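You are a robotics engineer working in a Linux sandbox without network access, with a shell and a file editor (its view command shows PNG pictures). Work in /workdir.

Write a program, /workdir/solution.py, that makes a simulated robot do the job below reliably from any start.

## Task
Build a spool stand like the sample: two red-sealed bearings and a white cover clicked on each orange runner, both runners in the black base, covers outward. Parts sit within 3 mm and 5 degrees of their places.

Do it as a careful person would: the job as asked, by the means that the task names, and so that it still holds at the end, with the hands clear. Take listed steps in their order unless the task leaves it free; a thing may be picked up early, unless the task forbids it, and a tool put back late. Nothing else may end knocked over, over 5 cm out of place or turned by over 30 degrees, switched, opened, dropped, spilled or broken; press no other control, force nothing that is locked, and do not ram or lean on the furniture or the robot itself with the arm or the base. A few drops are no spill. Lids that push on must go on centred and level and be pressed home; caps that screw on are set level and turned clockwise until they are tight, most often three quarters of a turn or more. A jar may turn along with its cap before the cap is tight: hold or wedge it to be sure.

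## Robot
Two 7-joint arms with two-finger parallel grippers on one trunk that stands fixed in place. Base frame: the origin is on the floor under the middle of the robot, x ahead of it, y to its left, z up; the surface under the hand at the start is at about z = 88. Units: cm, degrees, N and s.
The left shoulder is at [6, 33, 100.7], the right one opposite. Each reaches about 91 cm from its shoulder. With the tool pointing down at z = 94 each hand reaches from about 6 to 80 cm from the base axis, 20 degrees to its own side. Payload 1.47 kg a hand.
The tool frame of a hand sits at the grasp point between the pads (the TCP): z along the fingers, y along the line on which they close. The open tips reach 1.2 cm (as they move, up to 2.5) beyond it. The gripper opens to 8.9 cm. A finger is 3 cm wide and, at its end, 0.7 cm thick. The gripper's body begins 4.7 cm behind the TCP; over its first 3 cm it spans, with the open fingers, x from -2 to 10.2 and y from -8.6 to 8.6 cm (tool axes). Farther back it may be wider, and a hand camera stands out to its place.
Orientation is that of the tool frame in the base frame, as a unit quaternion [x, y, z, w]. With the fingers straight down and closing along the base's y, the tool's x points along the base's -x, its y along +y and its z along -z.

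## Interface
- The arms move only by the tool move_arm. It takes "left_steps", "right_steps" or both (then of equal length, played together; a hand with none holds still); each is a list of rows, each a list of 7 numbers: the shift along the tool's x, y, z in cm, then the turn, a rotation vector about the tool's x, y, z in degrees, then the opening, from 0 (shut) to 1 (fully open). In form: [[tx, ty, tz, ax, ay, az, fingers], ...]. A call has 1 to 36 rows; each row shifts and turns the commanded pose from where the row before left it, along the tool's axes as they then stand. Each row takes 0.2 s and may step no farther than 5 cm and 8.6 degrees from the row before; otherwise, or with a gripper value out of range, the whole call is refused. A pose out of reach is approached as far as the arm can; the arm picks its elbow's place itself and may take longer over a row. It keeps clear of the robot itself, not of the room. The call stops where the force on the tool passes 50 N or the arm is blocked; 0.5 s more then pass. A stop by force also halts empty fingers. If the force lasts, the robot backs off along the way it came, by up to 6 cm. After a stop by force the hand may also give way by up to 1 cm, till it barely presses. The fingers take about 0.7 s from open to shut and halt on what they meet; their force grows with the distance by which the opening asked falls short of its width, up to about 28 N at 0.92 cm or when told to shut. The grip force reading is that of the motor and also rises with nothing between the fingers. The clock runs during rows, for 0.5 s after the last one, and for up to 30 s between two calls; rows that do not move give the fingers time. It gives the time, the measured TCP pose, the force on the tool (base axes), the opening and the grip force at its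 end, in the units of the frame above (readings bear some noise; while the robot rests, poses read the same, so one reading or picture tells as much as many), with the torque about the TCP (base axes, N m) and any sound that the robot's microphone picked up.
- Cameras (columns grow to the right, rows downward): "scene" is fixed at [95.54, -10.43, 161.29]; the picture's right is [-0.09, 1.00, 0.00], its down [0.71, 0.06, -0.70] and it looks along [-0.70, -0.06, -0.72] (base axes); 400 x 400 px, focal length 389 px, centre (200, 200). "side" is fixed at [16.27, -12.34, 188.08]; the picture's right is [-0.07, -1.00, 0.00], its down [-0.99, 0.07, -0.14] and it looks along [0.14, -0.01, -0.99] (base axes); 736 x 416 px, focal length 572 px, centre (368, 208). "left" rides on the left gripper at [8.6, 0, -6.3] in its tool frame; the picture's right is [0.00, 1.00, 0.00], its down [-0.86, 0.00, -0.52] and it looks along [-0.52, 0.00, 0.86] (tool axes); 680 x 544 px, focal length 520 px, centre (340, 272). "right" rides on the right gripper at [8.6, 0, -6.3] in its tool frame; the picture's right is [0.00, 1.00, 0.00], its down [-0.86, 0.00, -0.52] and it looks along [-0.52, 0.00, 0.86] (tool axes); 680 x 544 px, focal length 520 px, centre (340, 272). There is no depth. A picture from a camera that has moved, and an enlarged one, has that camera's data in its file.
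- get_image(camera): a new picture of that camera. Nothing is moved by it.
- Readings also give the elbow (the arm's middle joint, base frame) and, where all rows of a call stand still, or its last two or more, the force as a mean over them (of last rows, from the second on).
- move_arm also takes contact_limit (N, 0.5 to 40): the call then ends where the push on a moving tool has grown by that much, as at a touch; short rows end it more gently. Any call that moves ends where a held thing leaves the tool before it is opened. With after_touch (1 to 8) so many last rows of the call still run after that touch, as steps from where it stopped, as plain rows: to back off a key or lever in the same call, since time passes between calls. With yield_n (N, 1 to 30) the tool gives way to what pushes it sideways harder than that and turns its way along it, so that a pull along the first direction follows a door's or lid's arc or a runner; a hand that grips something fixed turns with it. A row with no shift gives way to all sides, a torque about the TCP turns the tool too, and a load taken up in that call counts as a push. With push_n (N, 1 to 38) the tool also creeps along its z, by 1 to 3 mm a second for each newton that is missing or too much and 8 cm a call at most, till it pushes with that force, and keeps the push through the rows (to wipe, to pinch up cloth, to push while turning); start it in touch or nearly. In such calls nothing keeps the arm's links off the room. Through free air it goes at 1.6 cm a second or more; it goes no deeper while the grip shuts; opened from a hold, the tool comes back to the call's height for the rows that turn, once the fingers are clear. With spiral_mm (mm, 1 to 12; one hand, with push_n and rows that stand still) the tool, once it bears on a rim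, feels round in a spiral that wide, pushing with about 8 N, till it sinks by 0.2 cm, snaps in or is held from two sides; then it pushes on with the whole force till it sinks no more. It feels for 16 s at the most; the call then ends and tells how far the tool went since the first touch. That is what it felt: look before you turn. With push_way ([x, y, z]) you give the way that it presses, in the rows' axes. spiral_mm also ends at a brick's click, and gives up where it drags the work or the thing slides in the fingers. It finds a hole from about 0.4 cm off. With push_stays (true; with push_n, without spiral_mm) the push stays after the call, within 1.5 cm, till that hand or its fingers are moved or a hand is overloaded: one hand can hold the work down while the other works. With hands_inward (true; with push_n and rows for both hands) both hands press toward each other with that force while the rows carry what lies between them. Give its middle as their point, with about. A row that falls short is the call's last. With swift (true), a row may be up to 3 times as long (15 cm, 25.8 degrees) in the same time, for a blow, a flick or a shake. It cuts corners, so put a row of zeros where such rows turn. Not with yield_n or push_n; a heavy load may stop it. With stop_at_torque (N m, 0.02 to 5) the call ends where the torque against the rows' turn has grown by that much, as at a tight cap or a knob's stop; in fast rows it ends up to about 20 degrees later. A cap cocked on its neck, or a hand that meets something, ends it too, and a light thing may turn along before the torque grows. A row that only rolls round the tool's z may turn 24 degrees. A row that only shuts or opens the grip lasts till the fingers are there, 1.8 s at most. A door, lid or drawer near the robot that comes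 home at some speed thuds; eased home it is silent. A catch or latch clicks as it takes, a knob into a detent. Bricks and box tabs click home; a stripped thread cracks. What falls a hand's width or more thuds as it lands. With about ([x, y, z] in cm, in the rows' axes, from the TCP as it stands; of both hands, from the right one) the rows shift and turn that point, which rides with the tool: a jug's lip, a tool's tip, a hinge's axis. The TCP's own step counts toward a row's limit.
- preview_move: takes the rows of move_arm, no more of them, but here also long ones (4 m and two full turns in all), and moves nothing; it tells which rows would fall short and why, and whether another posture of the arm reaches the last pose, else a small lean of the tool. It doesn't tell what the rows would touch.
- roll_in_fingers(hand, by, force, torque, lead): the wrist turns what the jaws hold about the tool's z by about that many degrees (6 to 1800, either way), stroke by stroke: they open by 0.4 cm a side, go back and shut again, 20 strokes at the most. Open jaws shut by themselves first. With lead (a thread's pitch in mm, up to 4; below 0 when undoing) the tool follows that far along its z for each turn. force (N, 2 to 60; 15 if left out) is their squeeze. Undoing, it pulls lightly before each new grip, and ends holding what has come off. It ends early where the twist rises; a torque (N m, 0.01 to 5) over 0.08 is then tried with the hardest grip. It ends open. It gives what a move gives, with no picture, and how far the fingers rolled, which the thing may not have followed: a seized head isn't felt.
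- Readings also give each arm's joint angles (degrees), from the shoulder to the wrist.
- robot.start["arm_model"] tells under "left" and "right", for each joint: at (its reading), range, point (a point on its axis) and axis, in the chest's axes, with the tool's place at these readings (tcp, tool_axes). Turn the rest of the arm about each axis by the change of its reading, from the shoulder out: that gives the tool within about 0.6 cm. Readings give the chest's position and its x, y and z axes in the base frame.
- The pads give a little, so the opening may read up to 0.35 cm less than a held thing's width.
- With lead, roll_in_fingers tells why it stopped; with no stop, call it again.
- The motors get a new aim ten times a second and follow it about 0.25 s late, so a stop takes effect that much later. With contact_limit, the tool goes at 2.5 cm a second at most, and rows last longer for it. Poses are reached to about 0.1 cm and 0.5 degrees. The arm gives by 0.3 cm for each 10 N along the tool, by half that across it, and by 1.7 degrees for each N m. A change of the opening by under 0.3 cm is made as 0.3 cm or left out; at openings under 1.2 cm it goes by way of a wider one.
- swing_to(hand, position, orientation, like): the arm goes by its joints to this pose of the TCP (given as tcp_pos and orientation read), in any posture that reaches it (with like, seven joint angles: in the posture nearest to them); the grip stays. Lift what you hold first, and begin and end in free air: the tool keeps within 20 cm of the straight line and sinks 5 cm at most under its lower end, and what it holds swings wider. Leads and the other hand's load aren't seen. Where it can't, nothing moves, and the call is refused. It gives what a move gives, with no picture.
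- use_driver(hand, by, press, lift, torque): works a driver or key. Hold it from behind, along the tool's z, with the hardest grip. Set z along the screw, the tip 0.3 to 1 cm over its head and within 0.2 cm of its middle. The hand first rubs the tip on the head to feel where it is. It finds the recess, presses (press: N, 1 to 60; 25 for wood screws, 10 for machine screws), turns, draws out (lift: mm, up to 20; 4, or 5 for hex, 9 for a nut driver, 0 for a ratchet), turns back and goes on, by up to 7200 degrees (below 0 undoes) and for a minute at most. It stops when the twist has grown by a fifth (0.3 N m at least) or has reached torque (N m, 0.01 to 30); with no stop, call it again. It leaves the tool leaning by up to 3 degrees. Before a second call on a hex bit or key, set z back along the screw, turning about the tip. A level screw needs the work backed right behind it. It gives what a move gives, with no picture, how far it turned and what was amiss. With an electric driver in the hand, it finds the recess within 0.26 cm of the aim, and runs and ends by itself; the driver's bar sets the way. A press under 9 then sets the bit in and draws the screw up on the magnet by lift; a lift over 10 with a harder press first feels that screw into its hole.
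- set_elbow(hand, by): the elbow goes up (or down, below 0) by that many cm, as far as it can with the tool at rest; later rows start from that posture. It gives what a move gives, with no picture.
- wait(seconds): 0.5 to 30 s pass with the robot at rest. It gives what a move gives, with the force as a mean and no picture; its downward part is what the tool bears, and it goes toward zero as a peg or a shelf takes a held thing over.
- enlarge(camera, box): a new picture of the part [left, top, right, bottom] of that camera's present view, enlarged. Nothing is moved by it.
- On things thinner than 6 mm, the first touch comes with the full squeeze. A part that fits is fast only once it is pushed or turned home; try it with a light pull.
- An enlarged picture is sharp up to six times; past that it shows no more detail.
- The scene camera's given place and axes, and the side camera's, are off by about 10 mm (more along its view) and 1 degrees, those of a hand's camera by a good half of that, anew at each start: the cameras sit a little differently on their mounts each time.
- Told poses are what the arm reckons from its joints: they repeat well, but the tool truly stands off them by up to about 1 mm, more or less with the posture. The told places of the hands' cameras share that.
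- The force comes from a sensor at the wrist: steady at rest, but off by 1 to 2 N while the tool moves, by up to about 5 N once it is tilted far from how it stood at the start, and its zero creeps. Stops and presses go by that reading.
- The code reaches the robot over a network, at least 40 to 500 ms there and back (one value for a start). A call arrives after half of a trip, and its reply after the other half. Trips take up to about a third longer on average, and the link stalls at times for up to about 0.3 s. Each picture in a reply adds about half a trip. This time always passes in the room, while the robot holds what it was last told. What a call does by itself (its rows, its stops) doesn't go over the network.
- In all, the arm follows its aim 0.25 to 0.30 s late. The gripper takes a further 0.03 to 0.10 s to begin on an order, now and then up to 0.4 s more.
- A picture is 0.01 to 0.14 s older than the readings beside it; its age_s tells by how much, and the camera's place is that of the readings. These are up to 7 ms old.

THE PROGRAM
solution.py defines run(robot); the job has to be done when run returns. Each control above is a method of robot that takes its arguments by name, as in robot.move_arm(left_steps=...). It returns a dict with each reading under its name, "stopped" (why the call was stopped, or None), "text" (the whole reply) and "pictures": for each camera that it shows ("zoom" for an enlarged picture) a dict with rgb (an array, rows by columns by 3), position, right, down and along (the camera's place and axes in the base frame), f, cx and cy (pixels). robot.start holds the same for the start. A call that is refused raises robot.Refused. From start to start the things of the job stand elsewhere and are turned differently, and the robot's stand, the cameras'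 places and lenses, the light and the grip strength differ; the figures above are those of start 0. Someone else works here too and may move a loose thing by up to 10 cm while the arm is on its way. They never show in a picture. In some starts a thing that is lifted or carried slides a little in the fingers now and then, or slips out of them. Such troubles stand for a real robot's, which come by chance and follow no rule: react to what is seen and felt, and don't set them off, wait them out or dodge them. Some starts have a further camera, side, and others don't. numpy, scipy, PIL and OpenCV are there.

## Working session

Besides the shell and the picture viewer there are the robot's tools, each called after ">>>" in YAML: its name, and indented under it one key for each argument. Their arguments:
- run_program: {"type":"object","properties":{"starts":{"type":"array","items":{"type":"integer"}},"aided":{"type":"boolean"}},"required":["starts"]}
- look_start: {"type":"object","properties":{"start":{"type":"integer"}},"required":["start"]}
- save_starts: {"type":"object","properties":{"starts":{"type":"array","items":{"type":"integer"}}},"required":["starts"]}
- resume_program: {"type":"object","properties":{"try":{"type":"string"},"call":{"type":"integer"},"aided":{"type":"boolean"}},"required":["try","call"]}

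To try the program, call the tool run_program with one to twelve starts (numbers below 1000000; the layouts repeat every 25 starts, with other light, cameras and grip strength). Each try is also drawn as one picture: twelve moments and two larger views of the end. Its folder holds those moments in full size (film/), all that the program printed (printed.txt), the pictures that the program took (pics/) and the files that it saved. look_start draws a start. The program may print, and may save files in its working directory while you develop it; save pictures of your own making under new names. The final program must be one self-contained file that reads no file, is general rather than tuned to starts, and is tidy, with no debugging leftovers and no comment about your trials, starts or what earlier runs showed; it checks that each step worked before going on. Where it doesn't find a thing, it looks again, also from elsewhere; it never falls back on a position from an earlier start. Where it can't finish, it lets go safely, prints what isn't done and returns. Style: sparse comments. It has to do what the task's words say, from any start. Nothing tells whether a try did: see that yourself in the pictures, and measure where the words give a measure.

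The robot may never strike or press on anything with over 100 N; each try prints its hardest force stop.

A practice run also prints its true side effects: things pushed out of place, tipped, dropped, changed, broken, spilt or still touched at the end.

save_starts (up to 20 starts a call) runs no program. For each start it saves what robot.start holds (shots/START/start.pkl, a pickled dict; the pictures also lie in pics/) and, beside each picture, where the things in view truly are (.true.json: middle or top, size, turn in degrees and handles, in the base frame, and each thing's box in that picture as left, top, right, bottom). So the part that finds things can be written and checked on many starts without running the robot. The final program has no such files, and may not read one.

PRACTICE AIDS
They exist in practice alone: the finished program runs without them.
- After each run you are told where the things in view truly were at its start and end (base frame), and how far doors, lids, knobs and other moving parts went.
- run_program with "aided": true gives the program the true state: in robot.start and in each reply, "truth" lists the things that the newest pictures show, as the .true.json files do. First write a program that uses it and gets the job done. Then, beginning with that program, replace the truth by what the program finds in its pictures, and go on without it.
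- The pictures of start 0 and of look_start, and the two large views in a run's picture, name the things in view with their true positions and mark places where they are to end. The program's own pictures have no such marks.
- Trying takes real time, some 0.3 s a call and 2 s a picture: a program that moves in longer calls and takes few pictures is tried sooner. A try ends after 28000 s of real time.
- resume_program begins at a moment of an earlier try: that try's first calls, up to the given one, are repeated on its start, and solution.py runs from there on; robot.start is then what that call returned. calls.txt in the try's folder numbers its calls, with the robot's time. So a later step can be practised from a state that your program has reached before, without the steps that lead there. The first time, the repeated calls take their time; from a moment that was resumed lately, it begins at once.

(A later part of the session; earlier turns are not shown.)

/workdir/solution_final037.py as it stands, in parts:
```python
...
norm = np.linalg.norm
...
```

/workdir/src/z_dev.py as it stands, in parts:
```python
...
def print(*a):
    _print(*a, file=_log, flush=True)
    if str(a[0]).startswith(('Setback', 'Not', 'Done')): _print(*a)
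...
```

>>> run_program:
  starts: [6012,6013,6014,6015,6016,6017,6018,6019,6020,6021,6022,6023]
  aided: false

```text
start 6012: the program ran to its end; ended at 649 s after 299 calls; force stops 0; side effects: none; picture: runs/037_start6012/film.png
truly, at the start (base frame, cm): stand base middle [77.3, -16.0, 88.7], turned 125.0 degrees; runner middle [53.7, 10.1, 89.1], turned -75.0 degrees; red-sealed bearing middle [58.1, -6.7, 88.3], turned 3.0 degrees; red-sealed bearing middle [51.1, -5.9, 88.3], turned -178.0 degrees; runner middle [64.3, 5.0, 89.1], turned -116.0 degrees; red-sealed bearing middle [70.6, -32.1, 88.3], turned 117.0 degrees; red-sealed bearing middle [64.1, -5.9, 88.3], turned 72.0 degrees; runner cover middle [55.2, -15.8, 88.5], turned -169.0 degrees; runner cover middle [59.3, -30.1, 88.5], turned -114.0 degrees
truly, at the end (base frame, cm): stand base middle [65.3, -17.9, 88.7], turned 125.0 degrees; runner middle [67.0, -16.7, 90.8], turned 125.0 degrees; red-sealed bearing middle [64.6, -13.2, 92.4], turned 125.0 degrees; red-sealed bearing middle [69.4, -20.1, 92.4], turned -55.0 degrees; runner middle [63.6, -19.1, 90.8], turned -55.0 degrees; red-sealed bearing middle [65.9, -22.6, 92.4], turned 125.0 degrees; red-sealed bearing middle [61.1, -15.7, 92.4], turned 125.0 degrees; runner cover middle [67.8, -16.1, 91.3], turned 125.0 degrees; runner cover middle [62.7, -19.7, 91.3], turned -55.0 degrees
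truly, parts that move: printer door turns from 0 (shut) to 100 (open) degrees: 57.1 at the start, 57.1 to 57.1 on the way, 57.1 at the end; spares case latch slides from 0 (shut) to 26 (open) mm: 0 at the start, 0 to 0 on the way, 0 at the end; spares case lid turns from 0 (shut) to 96 (open) degrees: -0 at the start, -0 to -0 on the way, -0 at the end; lamp key slides from 0 (shut) to 2 (open) mm: -0 at the start, -0 to -0 on the way, -0 at the end

start 6013: the program ran to its end; ended at 643 s after 322 calls; force stops 0; side effects: none; picture: runs/037_start6013/film.png
truly, at the start (base frame, cm): stand base middle [69.2, -8.4, 88.7], turned -59.0 degrees; runner middle [52.8, 10.7, 89.1], turned -50.0 degrees; red-sealed bearing middle [58.3, -7.3, 88.3], turned -62.0 degrees; red-sealed bearing middle [57.3, -0.7, 88.3], turned 63.0 degrees; runner middle [66.6, 7.2, 89.1], turned -48.0 degrees; red-sealed bearing middle [55.4, -14.7, 88.3], turned -50.0 degrees; red-sealed bearing middle [49.3, -9.7, 88.3], turned -150.0 degrees; runner cover middle [55.9, -23.6, 88.5], turned -91.0 degrees; runner cover middle [69.4, -23.0, 88.5], turned 8.0 degrees; sample stand middle [62.6, -38.0, 90.8], turned -139.0 degrees
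truly, at the end (base frame, cm): stand base middle [63.3, -13.9, 88.7], turned -29.0 degrees; runner middle [64.2, -12.1, 90.8], turned 151.0 degrees; red-sealed bearing middle [58.5, -13.8, 92.4], turned 151.0 degrees; red-sealed bearing middle [67.9, -14.0, 92.4], turned 151.0 degrees; runner middle [62.3, -15.7, 90.8], turned -29.0 degrees; red-sealed bearing middle [65.9, -17.8, 92.4], turned -29.0 degrees; red-sealed bearing middle [60.6, -10.0, 92.4], turned -29.0 degrees; runner cover middle [64.7, -11.2, 91.3], turned 151.0 degrees; runner cover middle [61.7, -16.6, 91.3], turned -29.0 degrees; blue plug middle [54.6, 49.9, 88.5], turned -90.0 degrees; sample stand middle [62.6, -38.0, 90.8], turned -139.0 degrees
truly, parts that move: spares case latch slides from 0 (shut) to 26 (open) mm: 0 at the start, 0 to 0 on the way, 0 at the end; spares case lid turns from 0 (shut) to 96 (open) degrees: -0 at the start, -0 to -0 on the way, -0 at the end; printer door turns from 0 (shut) to 100 (open) degrees: 57.1 at the start, 57.1 to 57.1 on the way, 57.1 at the end; black screwdriver trigger slides from 0 (shut) to 5 (open) mm: -0 at the start, -0 to -0 on the way, -0 at the end; bit case lid turns from 0 (shut) to 110 (open) degrees: -0 at the start, -0 to -0 on the way, -0 at the end
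Setback: the left hand missed a bearing.

start 6014: the program ran to its end; ended at 595 s after 283 calls; force stops 0; side effects: none; picture: runs/037_start6014/film.png
truly, at the start (base frame, cm): stand base middle [59.1, -8.2, 88.7], turned -3.0 degrees; runner middle [37.0, -0.7, 89.1], turned -104.0 degrees; red-sealed bearing middle [29.9, 12.1, 88.3], turned -54.0 degrees; red-sealed bearing middle [42.2, -31.0, 88.3], turned -40.0 degrees; runner middle [47.9, 0.7, 89.1], turned -81.0 degrees; red-sealed bearing middle [44.8, -18.9, 88.3], turned 104.0 degrees; red-sealed bearing middle [49.6, -9.5, 88.3], turned 141.0 degrees; runner cover middle [32.9, -28.3, 88.5], turned 99.0 degrees; runner cover middle [57.1, -21.3, 88.5], turned 39.0 degrees; spares case latch middle [60.6, 22.0, 96.5], slid to 0.0 (shut 0.0, open 2.6); spares case lid middle [66.6, 17.7, 97.7], turned to -0.0 degrees (shut 0.0, open 96.0); sample stand middle [50.4, -38.4, 90.8], turned -90.0 degrees; spares case middle [66.4, 17.9, 92.4], turned -125.0 degrees; printer door middle [79.3, 2.9, 105.3], turned to 57.1 degrees (shut 0.0, open 100.0)
truly, at the end (base frame, cm): stand base middle [59.2, -8.1, 88.7], turned -2.0 degrees; runner middle [59.2, -6.1, 90.8], turned 178.0 degrees; red-sealed bearing middle [63.4, -6.1, 92.4], turned 178.0 degrees; red-sealed bearing middle [63.3, -10.4, 92.4], turned 178.0 degrees; runner middle [59.1, -10.2, 90.8], turned -2.0 degrees; red-sealed bearing middle [54.9, -10.1, 92.4], turned -2.0 degrees; red-sealed bearing middle [55.0, -5.8, 92.4], turned 178.0 degrees; runner cover middle [59.3, -5.0, 91.3], turned 178.0 degrees; runner cover middle [59.1, -11.2, 91.3], turned -2.0 degrees; blue plug middle [34.7, 49.9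, 88.5], turned -90.0 degrees; sample stand middle [50.4, -38.4, 90.8], turned -90.0 degrees; spares case latch middle [60.6, 22.0, 96.5], slid to 0.0 (shut 0.0, open 2.6); spares case lid middle [66.6, 17.7, 97.7], turned to -0.0 degrees (shut 0.0, open 96.0)
truly, parts that move: spares case latch slides from 0 (shut) to 26 (open) mm: 0 at the start, 0 to 0 on the way, 0 at the end; spares case lid turns from 0 (shut) to 96 (open) degrees: -0 at the start, -0 to -0 on the way, -0 at the end; printer door turns from 0 (shut) to 100 (open) degrees: 57.1 at the start, 57.1 to 57.1 on the way, 57.1 at the end

start 6015: the program ran to its end; ended at 562 s after 295 calls; force stops 0; side effects: none; picture: runs/037_start6015/film.png
truly, at the start (base frame, cm): stand base middle [71.0, -17.6, 88.7], turned -25.0 degrees; runner middle [49.3, -2.0, 89.1], turned 116.0 degrees; red-sealed bearing middle [57.1, -9.7, 88.3], turned -14.0 degrees; red-sealed bearing middle [51.4, -20.6, 88.3], turned 94.0 degrees; runner middle [59.6, 0.4, 89.1], turned -87.0 degrees; red-sealed bearing middle [65.4, -7.0, 88.3], turned 28.0 degrees; red-sealed bearing middle [66.5, -31.3, 88.3], turned 120.0 degrees; runner cover middle [50.4, -33.6, 88.5], turned -103.0 degrees; runner cover middle [60.8, -32.7, 88.5], turned -93.0 degrees; spares case latch middle [75.6, 12.0, 96.5], slid to 0.0 (shut 0.0, open 2.6)
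truly, at the end (base frame, cm): stand base middle [65.4, -17.9, 88.7], turned -25.0 degrees; runner middle [66.2, -16.0, 90.8], turned 155.0 degrees; red-sealed bearing middle [70.0, -17.7, 92.4], turned 154.0 degrees; red-sealed bearing middle [62.4, -14.1, 92.4], turned 155.0 degrees; runner middle [64.5, -19.7, 90.8], turned -25.0 degrees; red-sealed bearing middle [60.7, -18.0, 92.4], turned 155.0 degrees; red-sealed bearing middle [68.3, -21.6, 92.4], turned 155.0 degrees; runner cover middle [66.7, -15.0, 91.3], turned 155.0 degrees; runner cover middle [64.1, -20.7, 91.3], turned -25.0 degrees; sample stand middle [64.3, -50.6, 90.8], turned -130.0 degrees
truly, parts that move: spares case latch slides from 0 (shut) to 26 (open) mm: 0 at the start, 0 to 0 on the way, 0 at the end; printer door turns from 0 (shut) to 100 (open) degrees: 57.1 at the start, 57.1 to 57.1 on the way, 57.1 at the end; spares case lid turns from 0 (shut) to 96 (open) degrees: -0 at the start, -0 to -0 on the way, -0 at the end; lamp key slides from 0 (shut) to 2 (open) mm: -0 at the start, -0 to -0 on the way, -0 at the end
Setback: a bearing slipped out of the right hand.

start 6016: the program ran to its end; ended at 610 s after 287 calls; force stops 0; side effects: none; picture: runs/037_start6016/film.png
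truly, at the start (base frame, cm): stand base middle [55.4, -5.8, 88.7], turned -178.0 degrees; runner middle [35.0, 7.5, 89.1], turned 51.0 degrees; red-sealed bearing middle [44.9, -3.9, 88.3], turned -177.0 degrees; red-sealed bearing middle [39.2, -7.9, 88.3], turned 49.0 degrees; runner middle [47.4, 15.2, 89.1], turned -79.0 degrees; red-sealed bearing middle [37.9, -17.2, 88.3], turned -8.0 degrees; red-sealed bearing middle [33.4, -10.6, 88.3], turned 29.0 degrees; runner cover middle [40.5, -26.7, 88.5], turned -93.0 degrees; runner cover middle [49.1, -17.8, 88.5], turned 122.0 degrees; spares case latch middle [60.6, 22.0, 96.5], slid to 0.0 (shut 0.0, open 2.6); spares case lid middle [66.6, 17.7, 97.7], turned to -0.0 degrees (shut 0.0, open 96.0); sample stand middle [42.6, -41.6, 90.8], turned -129.0 degrees; spares case middle [66.4, 17.9, 92.4], turned -125.0 degrees
truly, at the end (base frame, cm): stand base middle [55.5, -5.7, 88.7], turned -177.0 degrees; runner middle [55.4, -3.7, 90.8], turned -177.0 degrees; red-sealed bearing middle [59.6, -3.4, 92.4], turned 3.0 degrees; red-sealed bearing middle [51.2, -3.8, 92.4], turned -177.0 degrees; runner middle [55.6, -7.8, 90.8], turned 3.0 degrees; red-sealed bearing middle [59.8, -7.7, 92.4], turned -177.0 degrees; red-sealed bearing middle [51.4, -8.1, 92.4], turned 3.0 degrees; runner cover middle [55.7, -8.8, 91.3], turned 3.0 degrees; runner cover middle [55.4, -2.6, 91.3], turned -177.0 degrees; sample stand middle [42.6, -41.6, 90.8], turned -129.0 degrees; blue plug middle [34.7, 49.9, 88.5], turned -90.0 degrees; spares case latch middle [60.6, 22.0, 96.5], slid to 0.0 (shut 0.0, open 2.6); spares case lid middle [66.6, 17.7, 97.7], turned to -0.0 degrees (shut 0.0, open 96.0)
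truly, parts that move: spares case latch slides from 0 (shut) to 26 (open) mm: 0 at the start, 0 to 0 on the way, 0 at the end; spares case lid turns from 0 (shut) to 96 (open) degrees: -0 at the start, -0 to -0 on the way, -0 at the end; printer door turns from 0 (shut) to 100 (open) degrees: 57.1 at the start, 57.1 to 57.1 on the way, 57.1 at the end; black screwdriver trigger slides from 0 (shut) to 5 (open) mm: -0 at the start, -0 to -0 on the way, -0 at the end; bit case lid turns from 0 (shut) to 110 (open) degrees: -0 at the start, -0 to -0 on the way, -0 at the end

start 6017: the program ran to its end; ended at 590 s after 294 calls; force stops 0; side effects: none; picture: runs/037_start6017/film.png
truly, at the start (base frame, cm): stand base middle [45.7, -5.3, 88.7], turned -87.0 degrees; runner middle [34.2, 10.8, 89.1], turned -149.0 degrees; red-sealed bearing middle [57.3, -1.4, 88.3], turned 60.0 degrees; red-sealed bearing middle [50.7, 4.2, 88.3], turned 42.0 degrees; runner middle [48.6, 15.2, 89.1], turned -86.0 degrees; red-sealed bearing middle [32.0, -21.3, 88.3], turned 166.0 degrees; red-sealed bearing middle [33.8, -12.5, 88.3], turned -54.0 degrees; runner cover middle [40.4, -22.4, 88.5], turned 179.0 degrees; runner cover middle [56.8, -21.5, 88.5], turned 164.0 degrees; sample stand middle [47.6, -37.4, 90.8], turned -99.0 degrees; spares case latch middle [60.6, 22.0, 96.5], slid to 0.0 (shut 0.0, open 2.6); spares case lid middle [66.6, 17.7, 97.7], turned to -0.0 degrees (shut 0.0, open 96.0); spares case middle [66.4, 17.9, 92.4], turned -125.0 degrees; printer door middle [79.3, 2.9, 105.3], turned to 57.1 degrees (shut 0.0, open 100.0)
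truly, at the end (base frame, cm): stand base middle [45.9, -5.2, 88.7], turned -87.0 degrees; runner middle [43.8, -5.3, 90.8], turned -87.0 degrees; red-sealed bearing middle [47.8, -0.9, 92.4], turned -87.0 degrees; red-sealed bearing middle [48.2, -9.3, 92.4], turned 93.0 degrees; runner middle [47.9, -5.1, 90.8], turned 93.0 degrees; red-sealed bearing middle [43.9, -9.5, 92.4], turned -87.0 degrees; red-sealed bearing middle [43.5, -1.1, 92.4], turned -87.0 degrees; runner cover middle [49.0, -5.0, 91.3], turned 93.0 degrees; runner cover middle [42.7, -5.4, 91.3], turned -87.0 degrees; sample stand middle [47.6, -37.4, 90.8], turned -99.0 degrees; blue plug middle [34.7, 49.9, 88.5], turned -90.0 degrees; spares case latch middle [60.6, 22.0, 96.5], slid to 0.0 (shut 0.0, open 2.6); spares case lid middle [66.6, 17.7, 97.7], turned to -0.0 degrees (shut 0.0, open 96.0)
truly, parts that move: spares case latch slides from 0 (shut) to 26 (open) mm: 0 at the start, 0 to 0 on the way, 0 at the end; spares case lid turns from 0 (shut) to 96 (open) degrees: -0 at the start, -0 to -0 on the way, -0 at the end; printer door turns from 0 (shut) to 100 (open) degrees: 57.1 at the start, 57.1 to 57.1 on the way, 57.1 at the end; black screwdriver trigger slides from 0 (shut) to 5 (open) mm: -0 at the start, -0 to -0 on the way, -0 at the end
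Setback: a cover slipped out of the right hand.

start 6018: the program ran to its end; ended at 600 s after 303 calls; force stops 0; side effects: none; picture: runs/037_start6018/film.png
truly, at the start (base frame, cm): stand base middle [47.6, -10.5, 88.7], turned 89.0 degrees; runner middle [33.7, 5.9, 89.1], turned -95.0 degrees; red-sealed bearing middle [63.5, -6.9, 88.3], turned 51.0 degrees; red-sealed bearing middle [37.1, 17.0, 88.3], turned 127.0 degrees; runner middle [49.6, 7.5, 89.1], turned -91.0 degrees; red-sealed bearing middle [42.8, 2.5, 88.3], turned 47.0 degrees; red-sealed bearing middle [56.4, -6.6, 88.3], turned -179.0 degrees; runner cover middle [37.7, -20.9, 88.5], turned 83.0 degrees; runner cover middle [50.5, -26.5, 88.5], turned -63.0 degrees; spares case latch middle [60.6, 22.0, 96.5], slid to 0.0 (shut 0.0, open 2.6); spares case lid middle [66.6, 17.7, 97.7], turned to -0.0 degrees (shut 0.0, open 96.0); spares case middle [66.4, 17.9, 92.4], turned -125.0 degrees; printer door middle [79.3, 2.9, 105.3], turned to 57.1 degrees (shut 0.0, open 100.0); black fan duct middle [76.6, -4.7, 90.2], turned -99.0 degrees; sample stand middle [49.9, -41.6, 90.8], turned -130.0 degrees; round rubber mat middle [81.0, 5.4, 88.2], turned -90.0 degrees
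truly, at the end (base frame, cm): stand base middle [47.8, -10.4, 88.7], turned 90.0 degrees; runner middle [45.7, -10.4, 90.8], turned -90.0 degrees; red-sealed bearing middle [49.9, -6.3, 92.4], turned -90.0 degrees; red-sealed bearing middle [45.6, -14.6, 92.4], turned -90.0 degrees; runner middle [49.8, -10.5, 90.8], turned 90.0 degrees; red-sealed bearing middle [45.6, -6.2, 92.4], turned 90.0 degrees; red-sealed bearing middle [49.9, -14.7, 92.4], turned 90.0 degrees; runner cover middle [44.7, -10.4, 91.3], turned -90.0 degrees; runner cover middle [50.9, -10.4, 91.3], turned 90.0 degrees; sample stand middle [49.9, -41.6, 90.8], turned -130.0 degrees; spares case latch middle [60.6, 22.0, 96.5], slid to 0.0 (shut 0.0, open 2.6); spares case lid middle [66.6, 17.7, 97.7], turned to -0.0 degrees (shut 0.0, open 96.0)
truly, parts that move: spares case latch slides from 0 (shut) to 26 (open) mm: 0 at the start, 0 to 0 on the way, 0 at the end; spares case lid turns from 0 (shut) to 96 (open) degrees: -0 at the start, -0 to -0 on the way, -0 at the end; printer door turns from 0 (shut) to 100 (open) degrees: 57.1 at the start, 57.1 to 57.1 on the way, 57.1 at the end; upper lamp neck turns from -25 (shut) to 25 (open) degrees: 0 at the start, 0 to 0 on the way, 0 at the end; lamp key slides from 0 (shut) to 2 (open) mm: -0 at the start, -0 to -0 on the way, -0 at the end; bit case lid turns from 0 (shut) to 110 (open) degrees: -0 at the start, -0 to -0 on the way, -0 at the end
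Setback: a bearing slipped out of the right hand.

start 6019: the program ran to its end; ended at 591 s after 285 calls; force stops 0; side effects: none; picture: runs/037_start6019/film.png
truly, at the start (base frame, cm): stand base middle [54.1, -12.5, 88.7], turned 8.0 degrees; runner middle [34.7, 20.4, 89.1], turned 120.0 degrees; red-sealed bearing middle [48.9, 1.9, 88.3], turned 128.0 degrees; red-sealed bearing middle [32.8, -8.5, 88.3], turned -9.0 degrees; runner middle [49.0, 12.0, 89.1], turned -99.0 degrees; red-sealed bearing middle [37.1, -3.3, 88.3], turned 149.0 degrees; red-sealed bearing middle [41.3, 2.4, 88.3], turned -110.0 degrees; runner cover middle [36.0, -18.3, 88.5], turned -90.0 degrees; runner cover middle [51.9, -22.6, 88.5], turned 172.0 degrees; spares case latch middle [60.6, 22.0, 96.5], slid to 0.0 (shut 0.0, open 2.6); spares case lid middle [66.6, 17.7, 97.7], turned to -0.0 degrees (shut 0.0, open 96.0); spares case middle [66.4, 17.9, 92.4], turned -125.0 degrees; sample stand middle [46.3, -40.7, 90.8], turned -111.0 degrees; blue plug middle [34.7, 49.9, 88.5], turned -90.0 degrees; printer door middle [79.3, 2.9, 105.3], turned to 57.1 degrees (shut 0.0, open 100.0)
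truly, at the end (base frame, cm): stand base middle [54.1, -12.3, 88.7], turned 7.0 degrees; runner middle [53.8, -10.3, 90.8], turned -173.0 degrees; red-sealed bearing middle [49.6, -10.7, 92.4], turned -173.0 degrees; red-sealed bearing middle [58.5, -13.9, 92.4], turned -173.0 degrees; runner middle [54.3, -14.3, 90.8], turned 7.0 degrees; red-sealed bearing middle [50.2, -14.9, 92.4], turned -173.0 degrees; red-sealed bearing middle [58.0, -9.7, 92.4], turned 7.0 degrees; runner cover middle [53.7, -9.2, 91.3], turned -173.0 degrees; runner cover middle [54.5, -15.4, 91.3], turned 7.0 degrees; sample stand middle [46.3, -40.7, 90.8], turned -111.0 degrees; blue plug middle [34.7, 49.9, 88.5], turned -90.0 degrees; spares case latch middle [60.6, 22.0, 96.5], slid to 0.0 (shut 0.0, open 2.6); spares case lid middle [66.6, 17.7, 97.7], turned to -0.0 degrees (shut 0.0, open 96.0)
truly, parts that move: spares case latch slides from 0 (shut) to 26 (open) mm: 0 at the start, 0 to 0 on the way, 0 at the end; spares case lid turns from 0 (shut) to 96 (open) degrees: -0 at the start, -0 to -0 on the way, -0 at the end; printer door turns from 0 (shut) to 100 (open) degrees: 57.1 at the start, 57.1 to 57.1 on the way, 57.1 at the end; black screwdriver trigger slides from 0 (shut) to 5 (open) mm: -0 at the start, -0 to -0 on the way, -0 at the end
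Setback: a bearing has moved.

start 6020: the program ran to its end; ended at 670 s after 327 calls; force stops 0; side effects: none; picture: runs/037_start6020/film.png
truly, at the start (base frame, cm): stand base middle [70.2, -13.6, 88.7], turned -139.0 degrees; runner middle [51.9, 22.5, 89.1], turned -28.0 degrees; red-sealed bearing middle [60.6, -2.0, 88.3], turned -63.0 degrees; red-sealed bearing middle [51.8, 4.1, 88.3], turned 118.0 degrees; runner middle [60.4, 9.1, 89.1], turned -72.0 degrees; red-sealed bearing middle [54.9, -2.5, 88.3], turned 76.0 degrees; red-sealed bearing middle [67.1, -26.1, 88.3], turned -46.0 degrees; runner cover middle [50.4, -26.2, 88.5], turned -83.0 degrees; runner cover middle [57.0, -23.7, 88.5], turned -86.0 degrees; sample stand middle [53.2, -41.2, 90.8], turned -130.0 degrees
truly, at the end (base frame, cm): stand base middle [65.0, -17.9, 88.7], turned -138.0 degrees; runner middle [63.6, -16.3, 90.8], turned -138.0 degrees; red-sealed bearing middle [63.3, -22.3, 92.4], turned 42.0 degrees; red-sealed bearing middle [66.7, -13.5, 92.4], turned 42.0 degrees; runner middle [66.3, -19.4, 90.8], turned 42.0 degrees; red-sealed bearing middle [60.4, -19.1, 92.4], turned 42.0 degrees; red-sealed bearing middle [69.5, -16.7, 92.4], turned 42.0 degrees; runner cover middle [67.0, -20.2, 91.3], turned 42.0 degrees; runner cover middle [62.9, -15.6, 91.3], turned -138.0 degrees; sample stand middle [53.2, -41.2, 90.8], turned -130.0 degrees; blue plug middle [49.7, 49.9, 88.5], turned -90.0 degrees
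truly, parts that move: upper lamp neck turns from -25 (shut) to 25 (open) degrees: 0 at the start, 0 to 0 on the way, 0 at the end; spares case latch slides from 0 (shut) to 26 (open) mm: 0 at the start, 0 to 0 on the way, 0 at the end; spares case lid turns from 0 (shut) to 96 (open) degrees: -0 at the start, -0 to -0 on the way, -0 at the end; printer door turns from 0 (shut) to 100 (open) degrees: 57.1 at the start, 57.1 to 57.1 on the way, 57.1 at the end; right belt tension knob turns from 0 (shut) to 180 (open) degrees: 180 at the start, 180 to 180 on the way, 180 at the end; lamp key slides from 0 (shut) to 2 (open) mm: -0 at the start, -0 to -0 on the way, -0 at the end; black screwdriver trigger slides from 0 (shut) to 5 (open) mm: -0 at the start, -0 to -0 on the way, -0 at the end; lower lamp neck turns from -60 (shut) to 60 (open) degrees: 0 at the start, 0 to 0 on the way, 0 at the end

start 6021: the program ran to its end; ended at 788 s after 359 calls; force stops 0; side effects: none; picture: runs/037_start6021/film.png
truly, at the start (base frame, cm): stand base middle [81.3, -6.0, 88.7], turned 104.0 degrees; runner middle [55.7, 11.1, 89.1], turned 81.0 degrees; red-sealed bearing middle [54.0, -20.7, 88.3], turned -108.0 degrees; red-sealed bearing middle [51.2, -6.3, 88.3], turned 175.0 degrees; runner middle [64.7, 8.2, 89.1], turned -80.0 degrees; red-sealed bearing middle [65.1, -6.0, 88.3], turned -57.0 degrees; red-sealed bearing middle [68.9, -14.6, 88.3], turned -18.0 degrees; runner cover middle [57.8, -14.3, 88.5], turned -175.0 degrees; runner cover middle [65.4, -24.2, 88.5], turned 170.0 degrees
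truly, at the end (base frame, cm): stand base middle [63.3, -12.0, 88.7], turned 111.0 degrees; runner middle [61.3, -12.7, 90.8], turned -69.0 degrees; red-sealed bearing middle [63.8, -7.3, 92.4], turned 111.0 degrees; red-sealed bearing middle [59.8, -8.8, 92.4], turned 111.0 degrees; runner middle [65.2, -11.2, 90.8], turned 111.0 degrees; red-sealed bearing middle [62.7, -16.7, 92.4], turned -69.0 degrees; red-sealed bearing middle [66.8, -15.1, 92.4], turned 111.0 degrees; runner cover middle [60.3, -13.1, 91.3], turned -69.0 degrees; runner cover middle [66.2, -10.8, 91.3], turned 111.0 degrees; blue plug middle [54.7, 49.9, 88.5], turned -90.0 degrees; sample stand middle [61.1, -38.2, 90.8], turned -98.0 degrees
truly, parts that move: spares case latch slides from 0 (shut) to 26 (open) mm: 0 at the start, 0 to 0 on the way, 0 at the end; spares case lid turns from 0 (shut) to 96 (open) degrees: -0 at the start, -0 to -0 on the way, -0 at the end; printer door turns from 0 (shut) to 100 (open) degrees: 57.1 at the start, 57.1 to 57.1 on the way, 57.1 at the end
Setback: a runner has moved.

start 6022: the program ran to its end; ended at 659 s after 338 calls; force stops 0; side effects: none; picture: runs/037_start6022/film.png
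truly, at the start (base frame, cm): stand base middle [63.4, -5.4, 88.7], turned 93.0 degrees; runner middle [45.2, 1.5, 89.1], turned -56.0 degrees; red-sealed bearing middle [42.5, -17.1, 88.3], turned -26.0 degrees; red-sealed bearing middle [40.8, -29.0, 88.3], turned 121.0 degrees; runner middle [56.9, 14.0, 89.1], turned -106.0 degrees; red-sealed bearing middle [43.7, -8.5, 88.3], turned -9.0 degrees; red-sealed bearing middle [41.7, 11.5, 88.3], turned -118.0 degrees; runner cover middle [65.1, -21.1, 88.5], turned 94.0 degrees; runner cover middle [52.7, -22.3, 88.5], turned -50.0 degrees; sample stand middle [51.1, -42.3, 90.8], turned -119.0 degrees; spares case latch middle [70.6, 22.0, 96.5], slid to 0.0 (shut 0.0, open 2.6)
truly, at the end (base frame, cm): stand base middle [63.6, -5.4, 88.7], turned 93.0 degrees; runner middle [61.5, -5.6, 90.8], turned -87.0 degrees; red-sealed bearing middle [66.0, -9.5, 92.4], turned -87.0 degrees; red-sealed bearing middle [65.5, -1.2, 92.4], turned 93.0 degrees; runner middle [65.6, -5.3, 90.8], turned 93.0 degrees; red-sealed bearing middle [61.2, -1.4, 92.4], turned 93.0 degrees; red-sealed bearing middle [61.6, -9.8, 92.4], turned 93.0 degrees; runner cover middle [66.7, -5.3, 91.3], turned 93.0 degrees; runner cover middle [60.4, -5.6, 91.3], turned -87.0 degrees; sample stand middle [51.1, -42.3, 90.8], turned -119.0 degrees
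truly, parts that move: spares case latch slides from 0 (shut) to 26 (open) mm: 0 at the start, 0 to 0 on the way, 0 at the end; upper lamp neck turns from -25 (shut) to 25 (open) degrees: 0 at the start, 0 to 0 on the way, 0 at the end; lower lamp neck turns from -60 (shut) to 60 (open) degrees: 0 at the start, 0 to 0 on the way, 0 at the end; spares case lid turns from 0 (shut) to 96 (open) degrees: -0 at the start, -0 to -0 on the way, -0 at the end; printer door turns from 0 (shut) to 100 (open) degrees: 57.1 at the start, 57.1 to 57.1 on the way, 57.1 at the end; lamp key slides from 0 (shut) to 2 (open) mm: -0 at the start, -0 to -0 on the way, -0 at the end; black screwdriver trigger slides from 0 (shut) to 5 (open) mm: -0 at the start, -0 to -0 on the way, -0 at the end
Setback: a runner has moved.
Setback: a bearing slipped out of the right hand.
Setback: a cover slipped out of the right hand.

start 6023: the program ran to its end; ended at 573 s after 279 calls; force stops 0; side effects: none; picture: runs/037_start6023/film.png
truly, at the start (base frame, cm): stand base middle [70.7, -29.6, 88.7], turned -175.0 degrees; runner middle [50.5, -3.0, 89.1], turned 88.0 degrees; red-sealed bearing middle [55.2, -13.5, 88.3], turned -4.0 degrees; red-sealed bearing middle [56.5, 16.2, 88.3], turned -140.0 degrees; runner middle [62.9, 3.4, 89.1], turned -78.0 degrees; red-sealed bearing middle [56.9, -7.8, 88.3], turned 54.0 degrees; red-sealed bearing middle [57.5, -24.8, 88.3], turned -23.0 degrees; runner cover middle [66.2, -14.0, 88.5], turned -170.0 degrees; runner cover middle [54.9, -30.8, 88.5], turned -174.0 degrees; sample stand middle [59.9, -45.1, 90.8], turned -144.0 degrees
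truly, at the end (base frame, cm): stand base middle [70.6, -29.7, 88.7], turned -176.0 degrees; runner middle [70.4, -27.7, 90.8], turned -176.0 degrees; red-sealed bearing middle [66.2, -27.9, 92.4], turned -176.0 degrees; red-sealed bearing middle [66.6, -32.2, 92.4], turned -175.0 degrees; runner middle [70.8, -31.8, 90.8], turned 5.0 degrees; red-sealed bearing middle [74.6, -27.2, 92.4], turned -176.0 degrees; red-sealed bearing middle [75.0, -31.5, 92.4], turned 5.0 degrees; runner cover middle [70.4, -26.6, 91.3], turned -176.0 degrees; runner cover middle [70.9, -32.8, 91.3], turned 5.0 degrees; sample stand middle [59.9, -45.1, 90.8], turned -144.0 degrees
truly, parts that move: printer door turns from 0 (shut) to 100 (open) degrees: 57.1 at the start, 57.1 to 57.1 on the way, 57.1 at the end; spares case latch slides from 0 (shut) to 26 (open) mm: 0 at the start, 0 to 0 on the way, 0 at the end; spares case lid turns from 0 (shut) to 96 (open) degrees: -0 at the start, -0 to -0 on the way, -0 at the end; black screwdriver trigger slides from 0 (shut) to 5 (open) mm: -0 at the start, -0 to -0 on the way, -0 at the end; lamp key slides from 0 (shut) to 2 (open) mm: -0 at the start, -0 to -0 on the way, -0 at the end; lower lamp neck turns from -60 (shut) to 60 (open) degrees: 0 at the start, 0 to 0 on the way, 0 at the end
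```

```bash
cd /workdir && ls runs/037_start6021 runs/037_start6021/film | head -40
cat > chk.py <<'E'
import sys, re, numpy as np
for line in open(sys.argv[1]):
    name, rest = line.split(':', 1)
    items = re.findall(r'(\w) ([-\d.]+) ([-\d.]+) ([-\d.]+) ([-\d.]+)', rest)
    items = [(k, np.array(list(map(float, v)))) for k, *v in items]
    b = items[0][1]; a = np.radians(b[3]); R = np.array([[np.cos(a), np.sin(a)], [-np.sin(a), np.cos(a)]])
    want = {'r': (0, 2.05, 90.8), 'b': (4.215, 2.15, 92.4), 'c': (0, 3.1, 91.3)}
    worst = ang = 0; seen = set()
    for k, p in items[1:]:
        q = R @ (p[:2] - b[:2])
        worst = max(worst, np.linalg.norm(np.r_[np.abs(q), p[2]] - want[k]))
        ang = max(ang, abs((p[3] - b[3] + 90) % 180 - 90))
        seen.add((k, q[1] > 0, q[0] > 0 if k == 'b' else 0))
    print(name, len(seen), 'places filled; worst %.2f cm, %.0f deg' % (worst, ang))
E
cat > v/e037.txt <<'E'
6012: s 65.3 -17.9 88.7 125 r 67.0 -16.7 90.8 125 b 64.6 -13.2 92.4 125 b 69.4 -20.1 92.4 -55 r 63.6 -19.1 90.8 -55 b 65.9 -22.6 92.4 125 b 61.1 -15.7 92.4 125 c 67.8 -16.1 91.3 125 c 62.7 -19.7 91.3 -55
6013: s 63.3 -13.9 88.7 -29 r 64.2 -12.1 90.8 151 b 58.5 -13.8 92.4 151 b 67.9 -14.0 92.4 151 r 62.3 -15.7 90.8 -29 b 65.9 -17.8 92.4 -29 b 60.6 -10.0 92.4 -29 c 64.7 -11.2 91.3 151 c 61.7 -16.6 91.3 -29
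6014: s 59.2 -8.1 88.7 -2 r 59.2 -6.1 90.8 178 b 63.4 -6.1 92.4 178 b 63.3 -10.4 92.4 178 r 59.1 -10.2 90.8 -2 b 54.9 -10.1 92.4 -2 b 55.0 -5.8 92.4 178 c 59.3 -5.0 91.3 178 c 59.1 -11.2 91.3 -2
6015: s 65.4 -17.9 88.7 -25 r 66.2 -16.0 90.8 155 b 70.0 -17.7 92.4 154 b 62.4 -14.1 92.4 155 r 64.5 -19.7 90.8 -25 b 60.7 -18.0 92.4 155 b 68.3 -21.6 92.4 155 c 66.7 -15.0 91.3 155 c 64.1 -20.7 91.3 -25
6016: s 55.5 -5.7 88.7 -177 r 55.4 -3.7 90.8 -177 b 59.6 -3.4 92.4 3 b 51.2 -3.8 92.4 -177 r 55.6 -7.8 90.8 3 b 59.8 -7.7 92.4 -177 b 51.4 -8.1 92.4 3 c 55.7 -8.8 91.3 3 c 55.4 -2.6 91.3 -177
6017: s 45.9 -5.2 88.7 -87 r 43.8 -5.3 90.8 -87 b 47.8 -0.9 92.4 -87 b 48.2 -9.3 92.4 93 r 47.9 -5.1 90.8 93 b 43.9 -9.5 92.4 -87 b 43.5 -1.1 92.4 -87 c 49.0 -5.0 91.3 93 c 42.7 -5.4 91.3 -87
6018: s 47.8 -10.4 88.7 90 r 45.7 -10.4 90.8 -90 b 49.9 -6.3 92.4 -90 b 45.6 -14.6 92.4 -90 r 49.8 -10.5 90.8 90 b 45.6 -6.2 92.4 90 b 49.9 -14.7 92.4 90 c 44.7 -10.4 91.3 -90 c 50.9 -10.4 91.3 90
6019: s 54.1 -12.3 88.7 7 r 53.8 -10.3 90.8 -173 b 49.6 -10.7 92.4 -173 b 58.5 -13.9 92.4 -173 r 54.3 -14.3 90.8 7 b 50.2 -14.9 92.4 -173 b 58.0 -9.7 92.4 7 c 53.7 -9.2 91.3 -173 c 54.5 -15.4 91.3 7
6020: s 65.0 -17.9 88.7 -138 r 63.6 -16.3 90.8 -138 b 63.3 -22.3 92.4 42 b 66.7 -13.5 92.4 42 r 66.3 -19.4 90.8 42 b 60.4 -19.1 92.4 42 b 69.5 -16.7 92.4 42 c 67.0 -20.2 91.3 42 c 62.9 -15.6 91.3 -138
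6021: s 63.3 -12.0 88.7 111 r 61.3 -12.7 90.8 -69 b 63.8 -7.3 92.4 111 b 59.8 -8.8 92.4 111 r 65.2 -11.2 90.8 111 b 62.7 -16.7 92.4 -69 b 66.8 -15.1 92.4 111 c 60.3 -13.1 91.3 -69 c 66.2 -10.8 91.3 111
6022: s 63.6 -5.4 88.7 93 r 61.5 -5.6 90.8 -87 b 66.0 -9.5 92.4 -87 b 65.5 -1.2 92.4 93 r 65.6 -5.3 90.8 93 b 61.2 -1.4 92.4 93 b 61.6 -9.8 92.4 93 c 66.7 -5.3 91.3 93 c 60.4 -5.6 91.3 -87
6023: s 70.6 -29.7 88.7 -176 r 70.4 -27.7 90.8 -176 b 66.2 -27.9 92.4 -176 b 66.6 -32.2 92.4 -175 r 70.8 -31.8 90.8 5 b 74.6 -27.2 92.4 -176 b 75.0 -31.5 92.4 5 c 70.4 -26.6 91.3 -176 c 70.9 -32.8 91.3 5
E
python chk.py v/e037.txt
```

```text
runs/037_start6021:
calls.txt
film
film.png
pics
printed.txt
solution.py

runs/037_start6021/film:
00_0s.png
01_31s.png
02_70s.png
03_111s.png
04_157s.png
05_195s.png
06_251s.png
07_325s.png
08_406s.png
09_535s.png
10_664s.png
11_788s.png
6012 8 places filled; worst 0.08 cm, 0 deg
6013 8 places filled; worst 0.14 cm, 0 deg
6014 8 places filled; worst 0.09 cm, 0 deg
6015 8 places filled; worst 0.13 cm, 1 deg
6016 8 places filled; worst 0.08 cm, 0 deg
6017 8 places filled; worst 0.11 cm, 0 deg
6018 8 places filled; worst 0.13 cm, 0 deg
6019 8 places filled; worst 0.06 cm, 0 deg
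6020 8 places filled; worst 0.08 cm, 0 deg
6021 8 places filled; worst 0.11 cm, 0 deg
6022 8 places filled; worst 0.12 cm, 0 deg
6023 8 places filled; worst 0.08 cm, 1 deg
```

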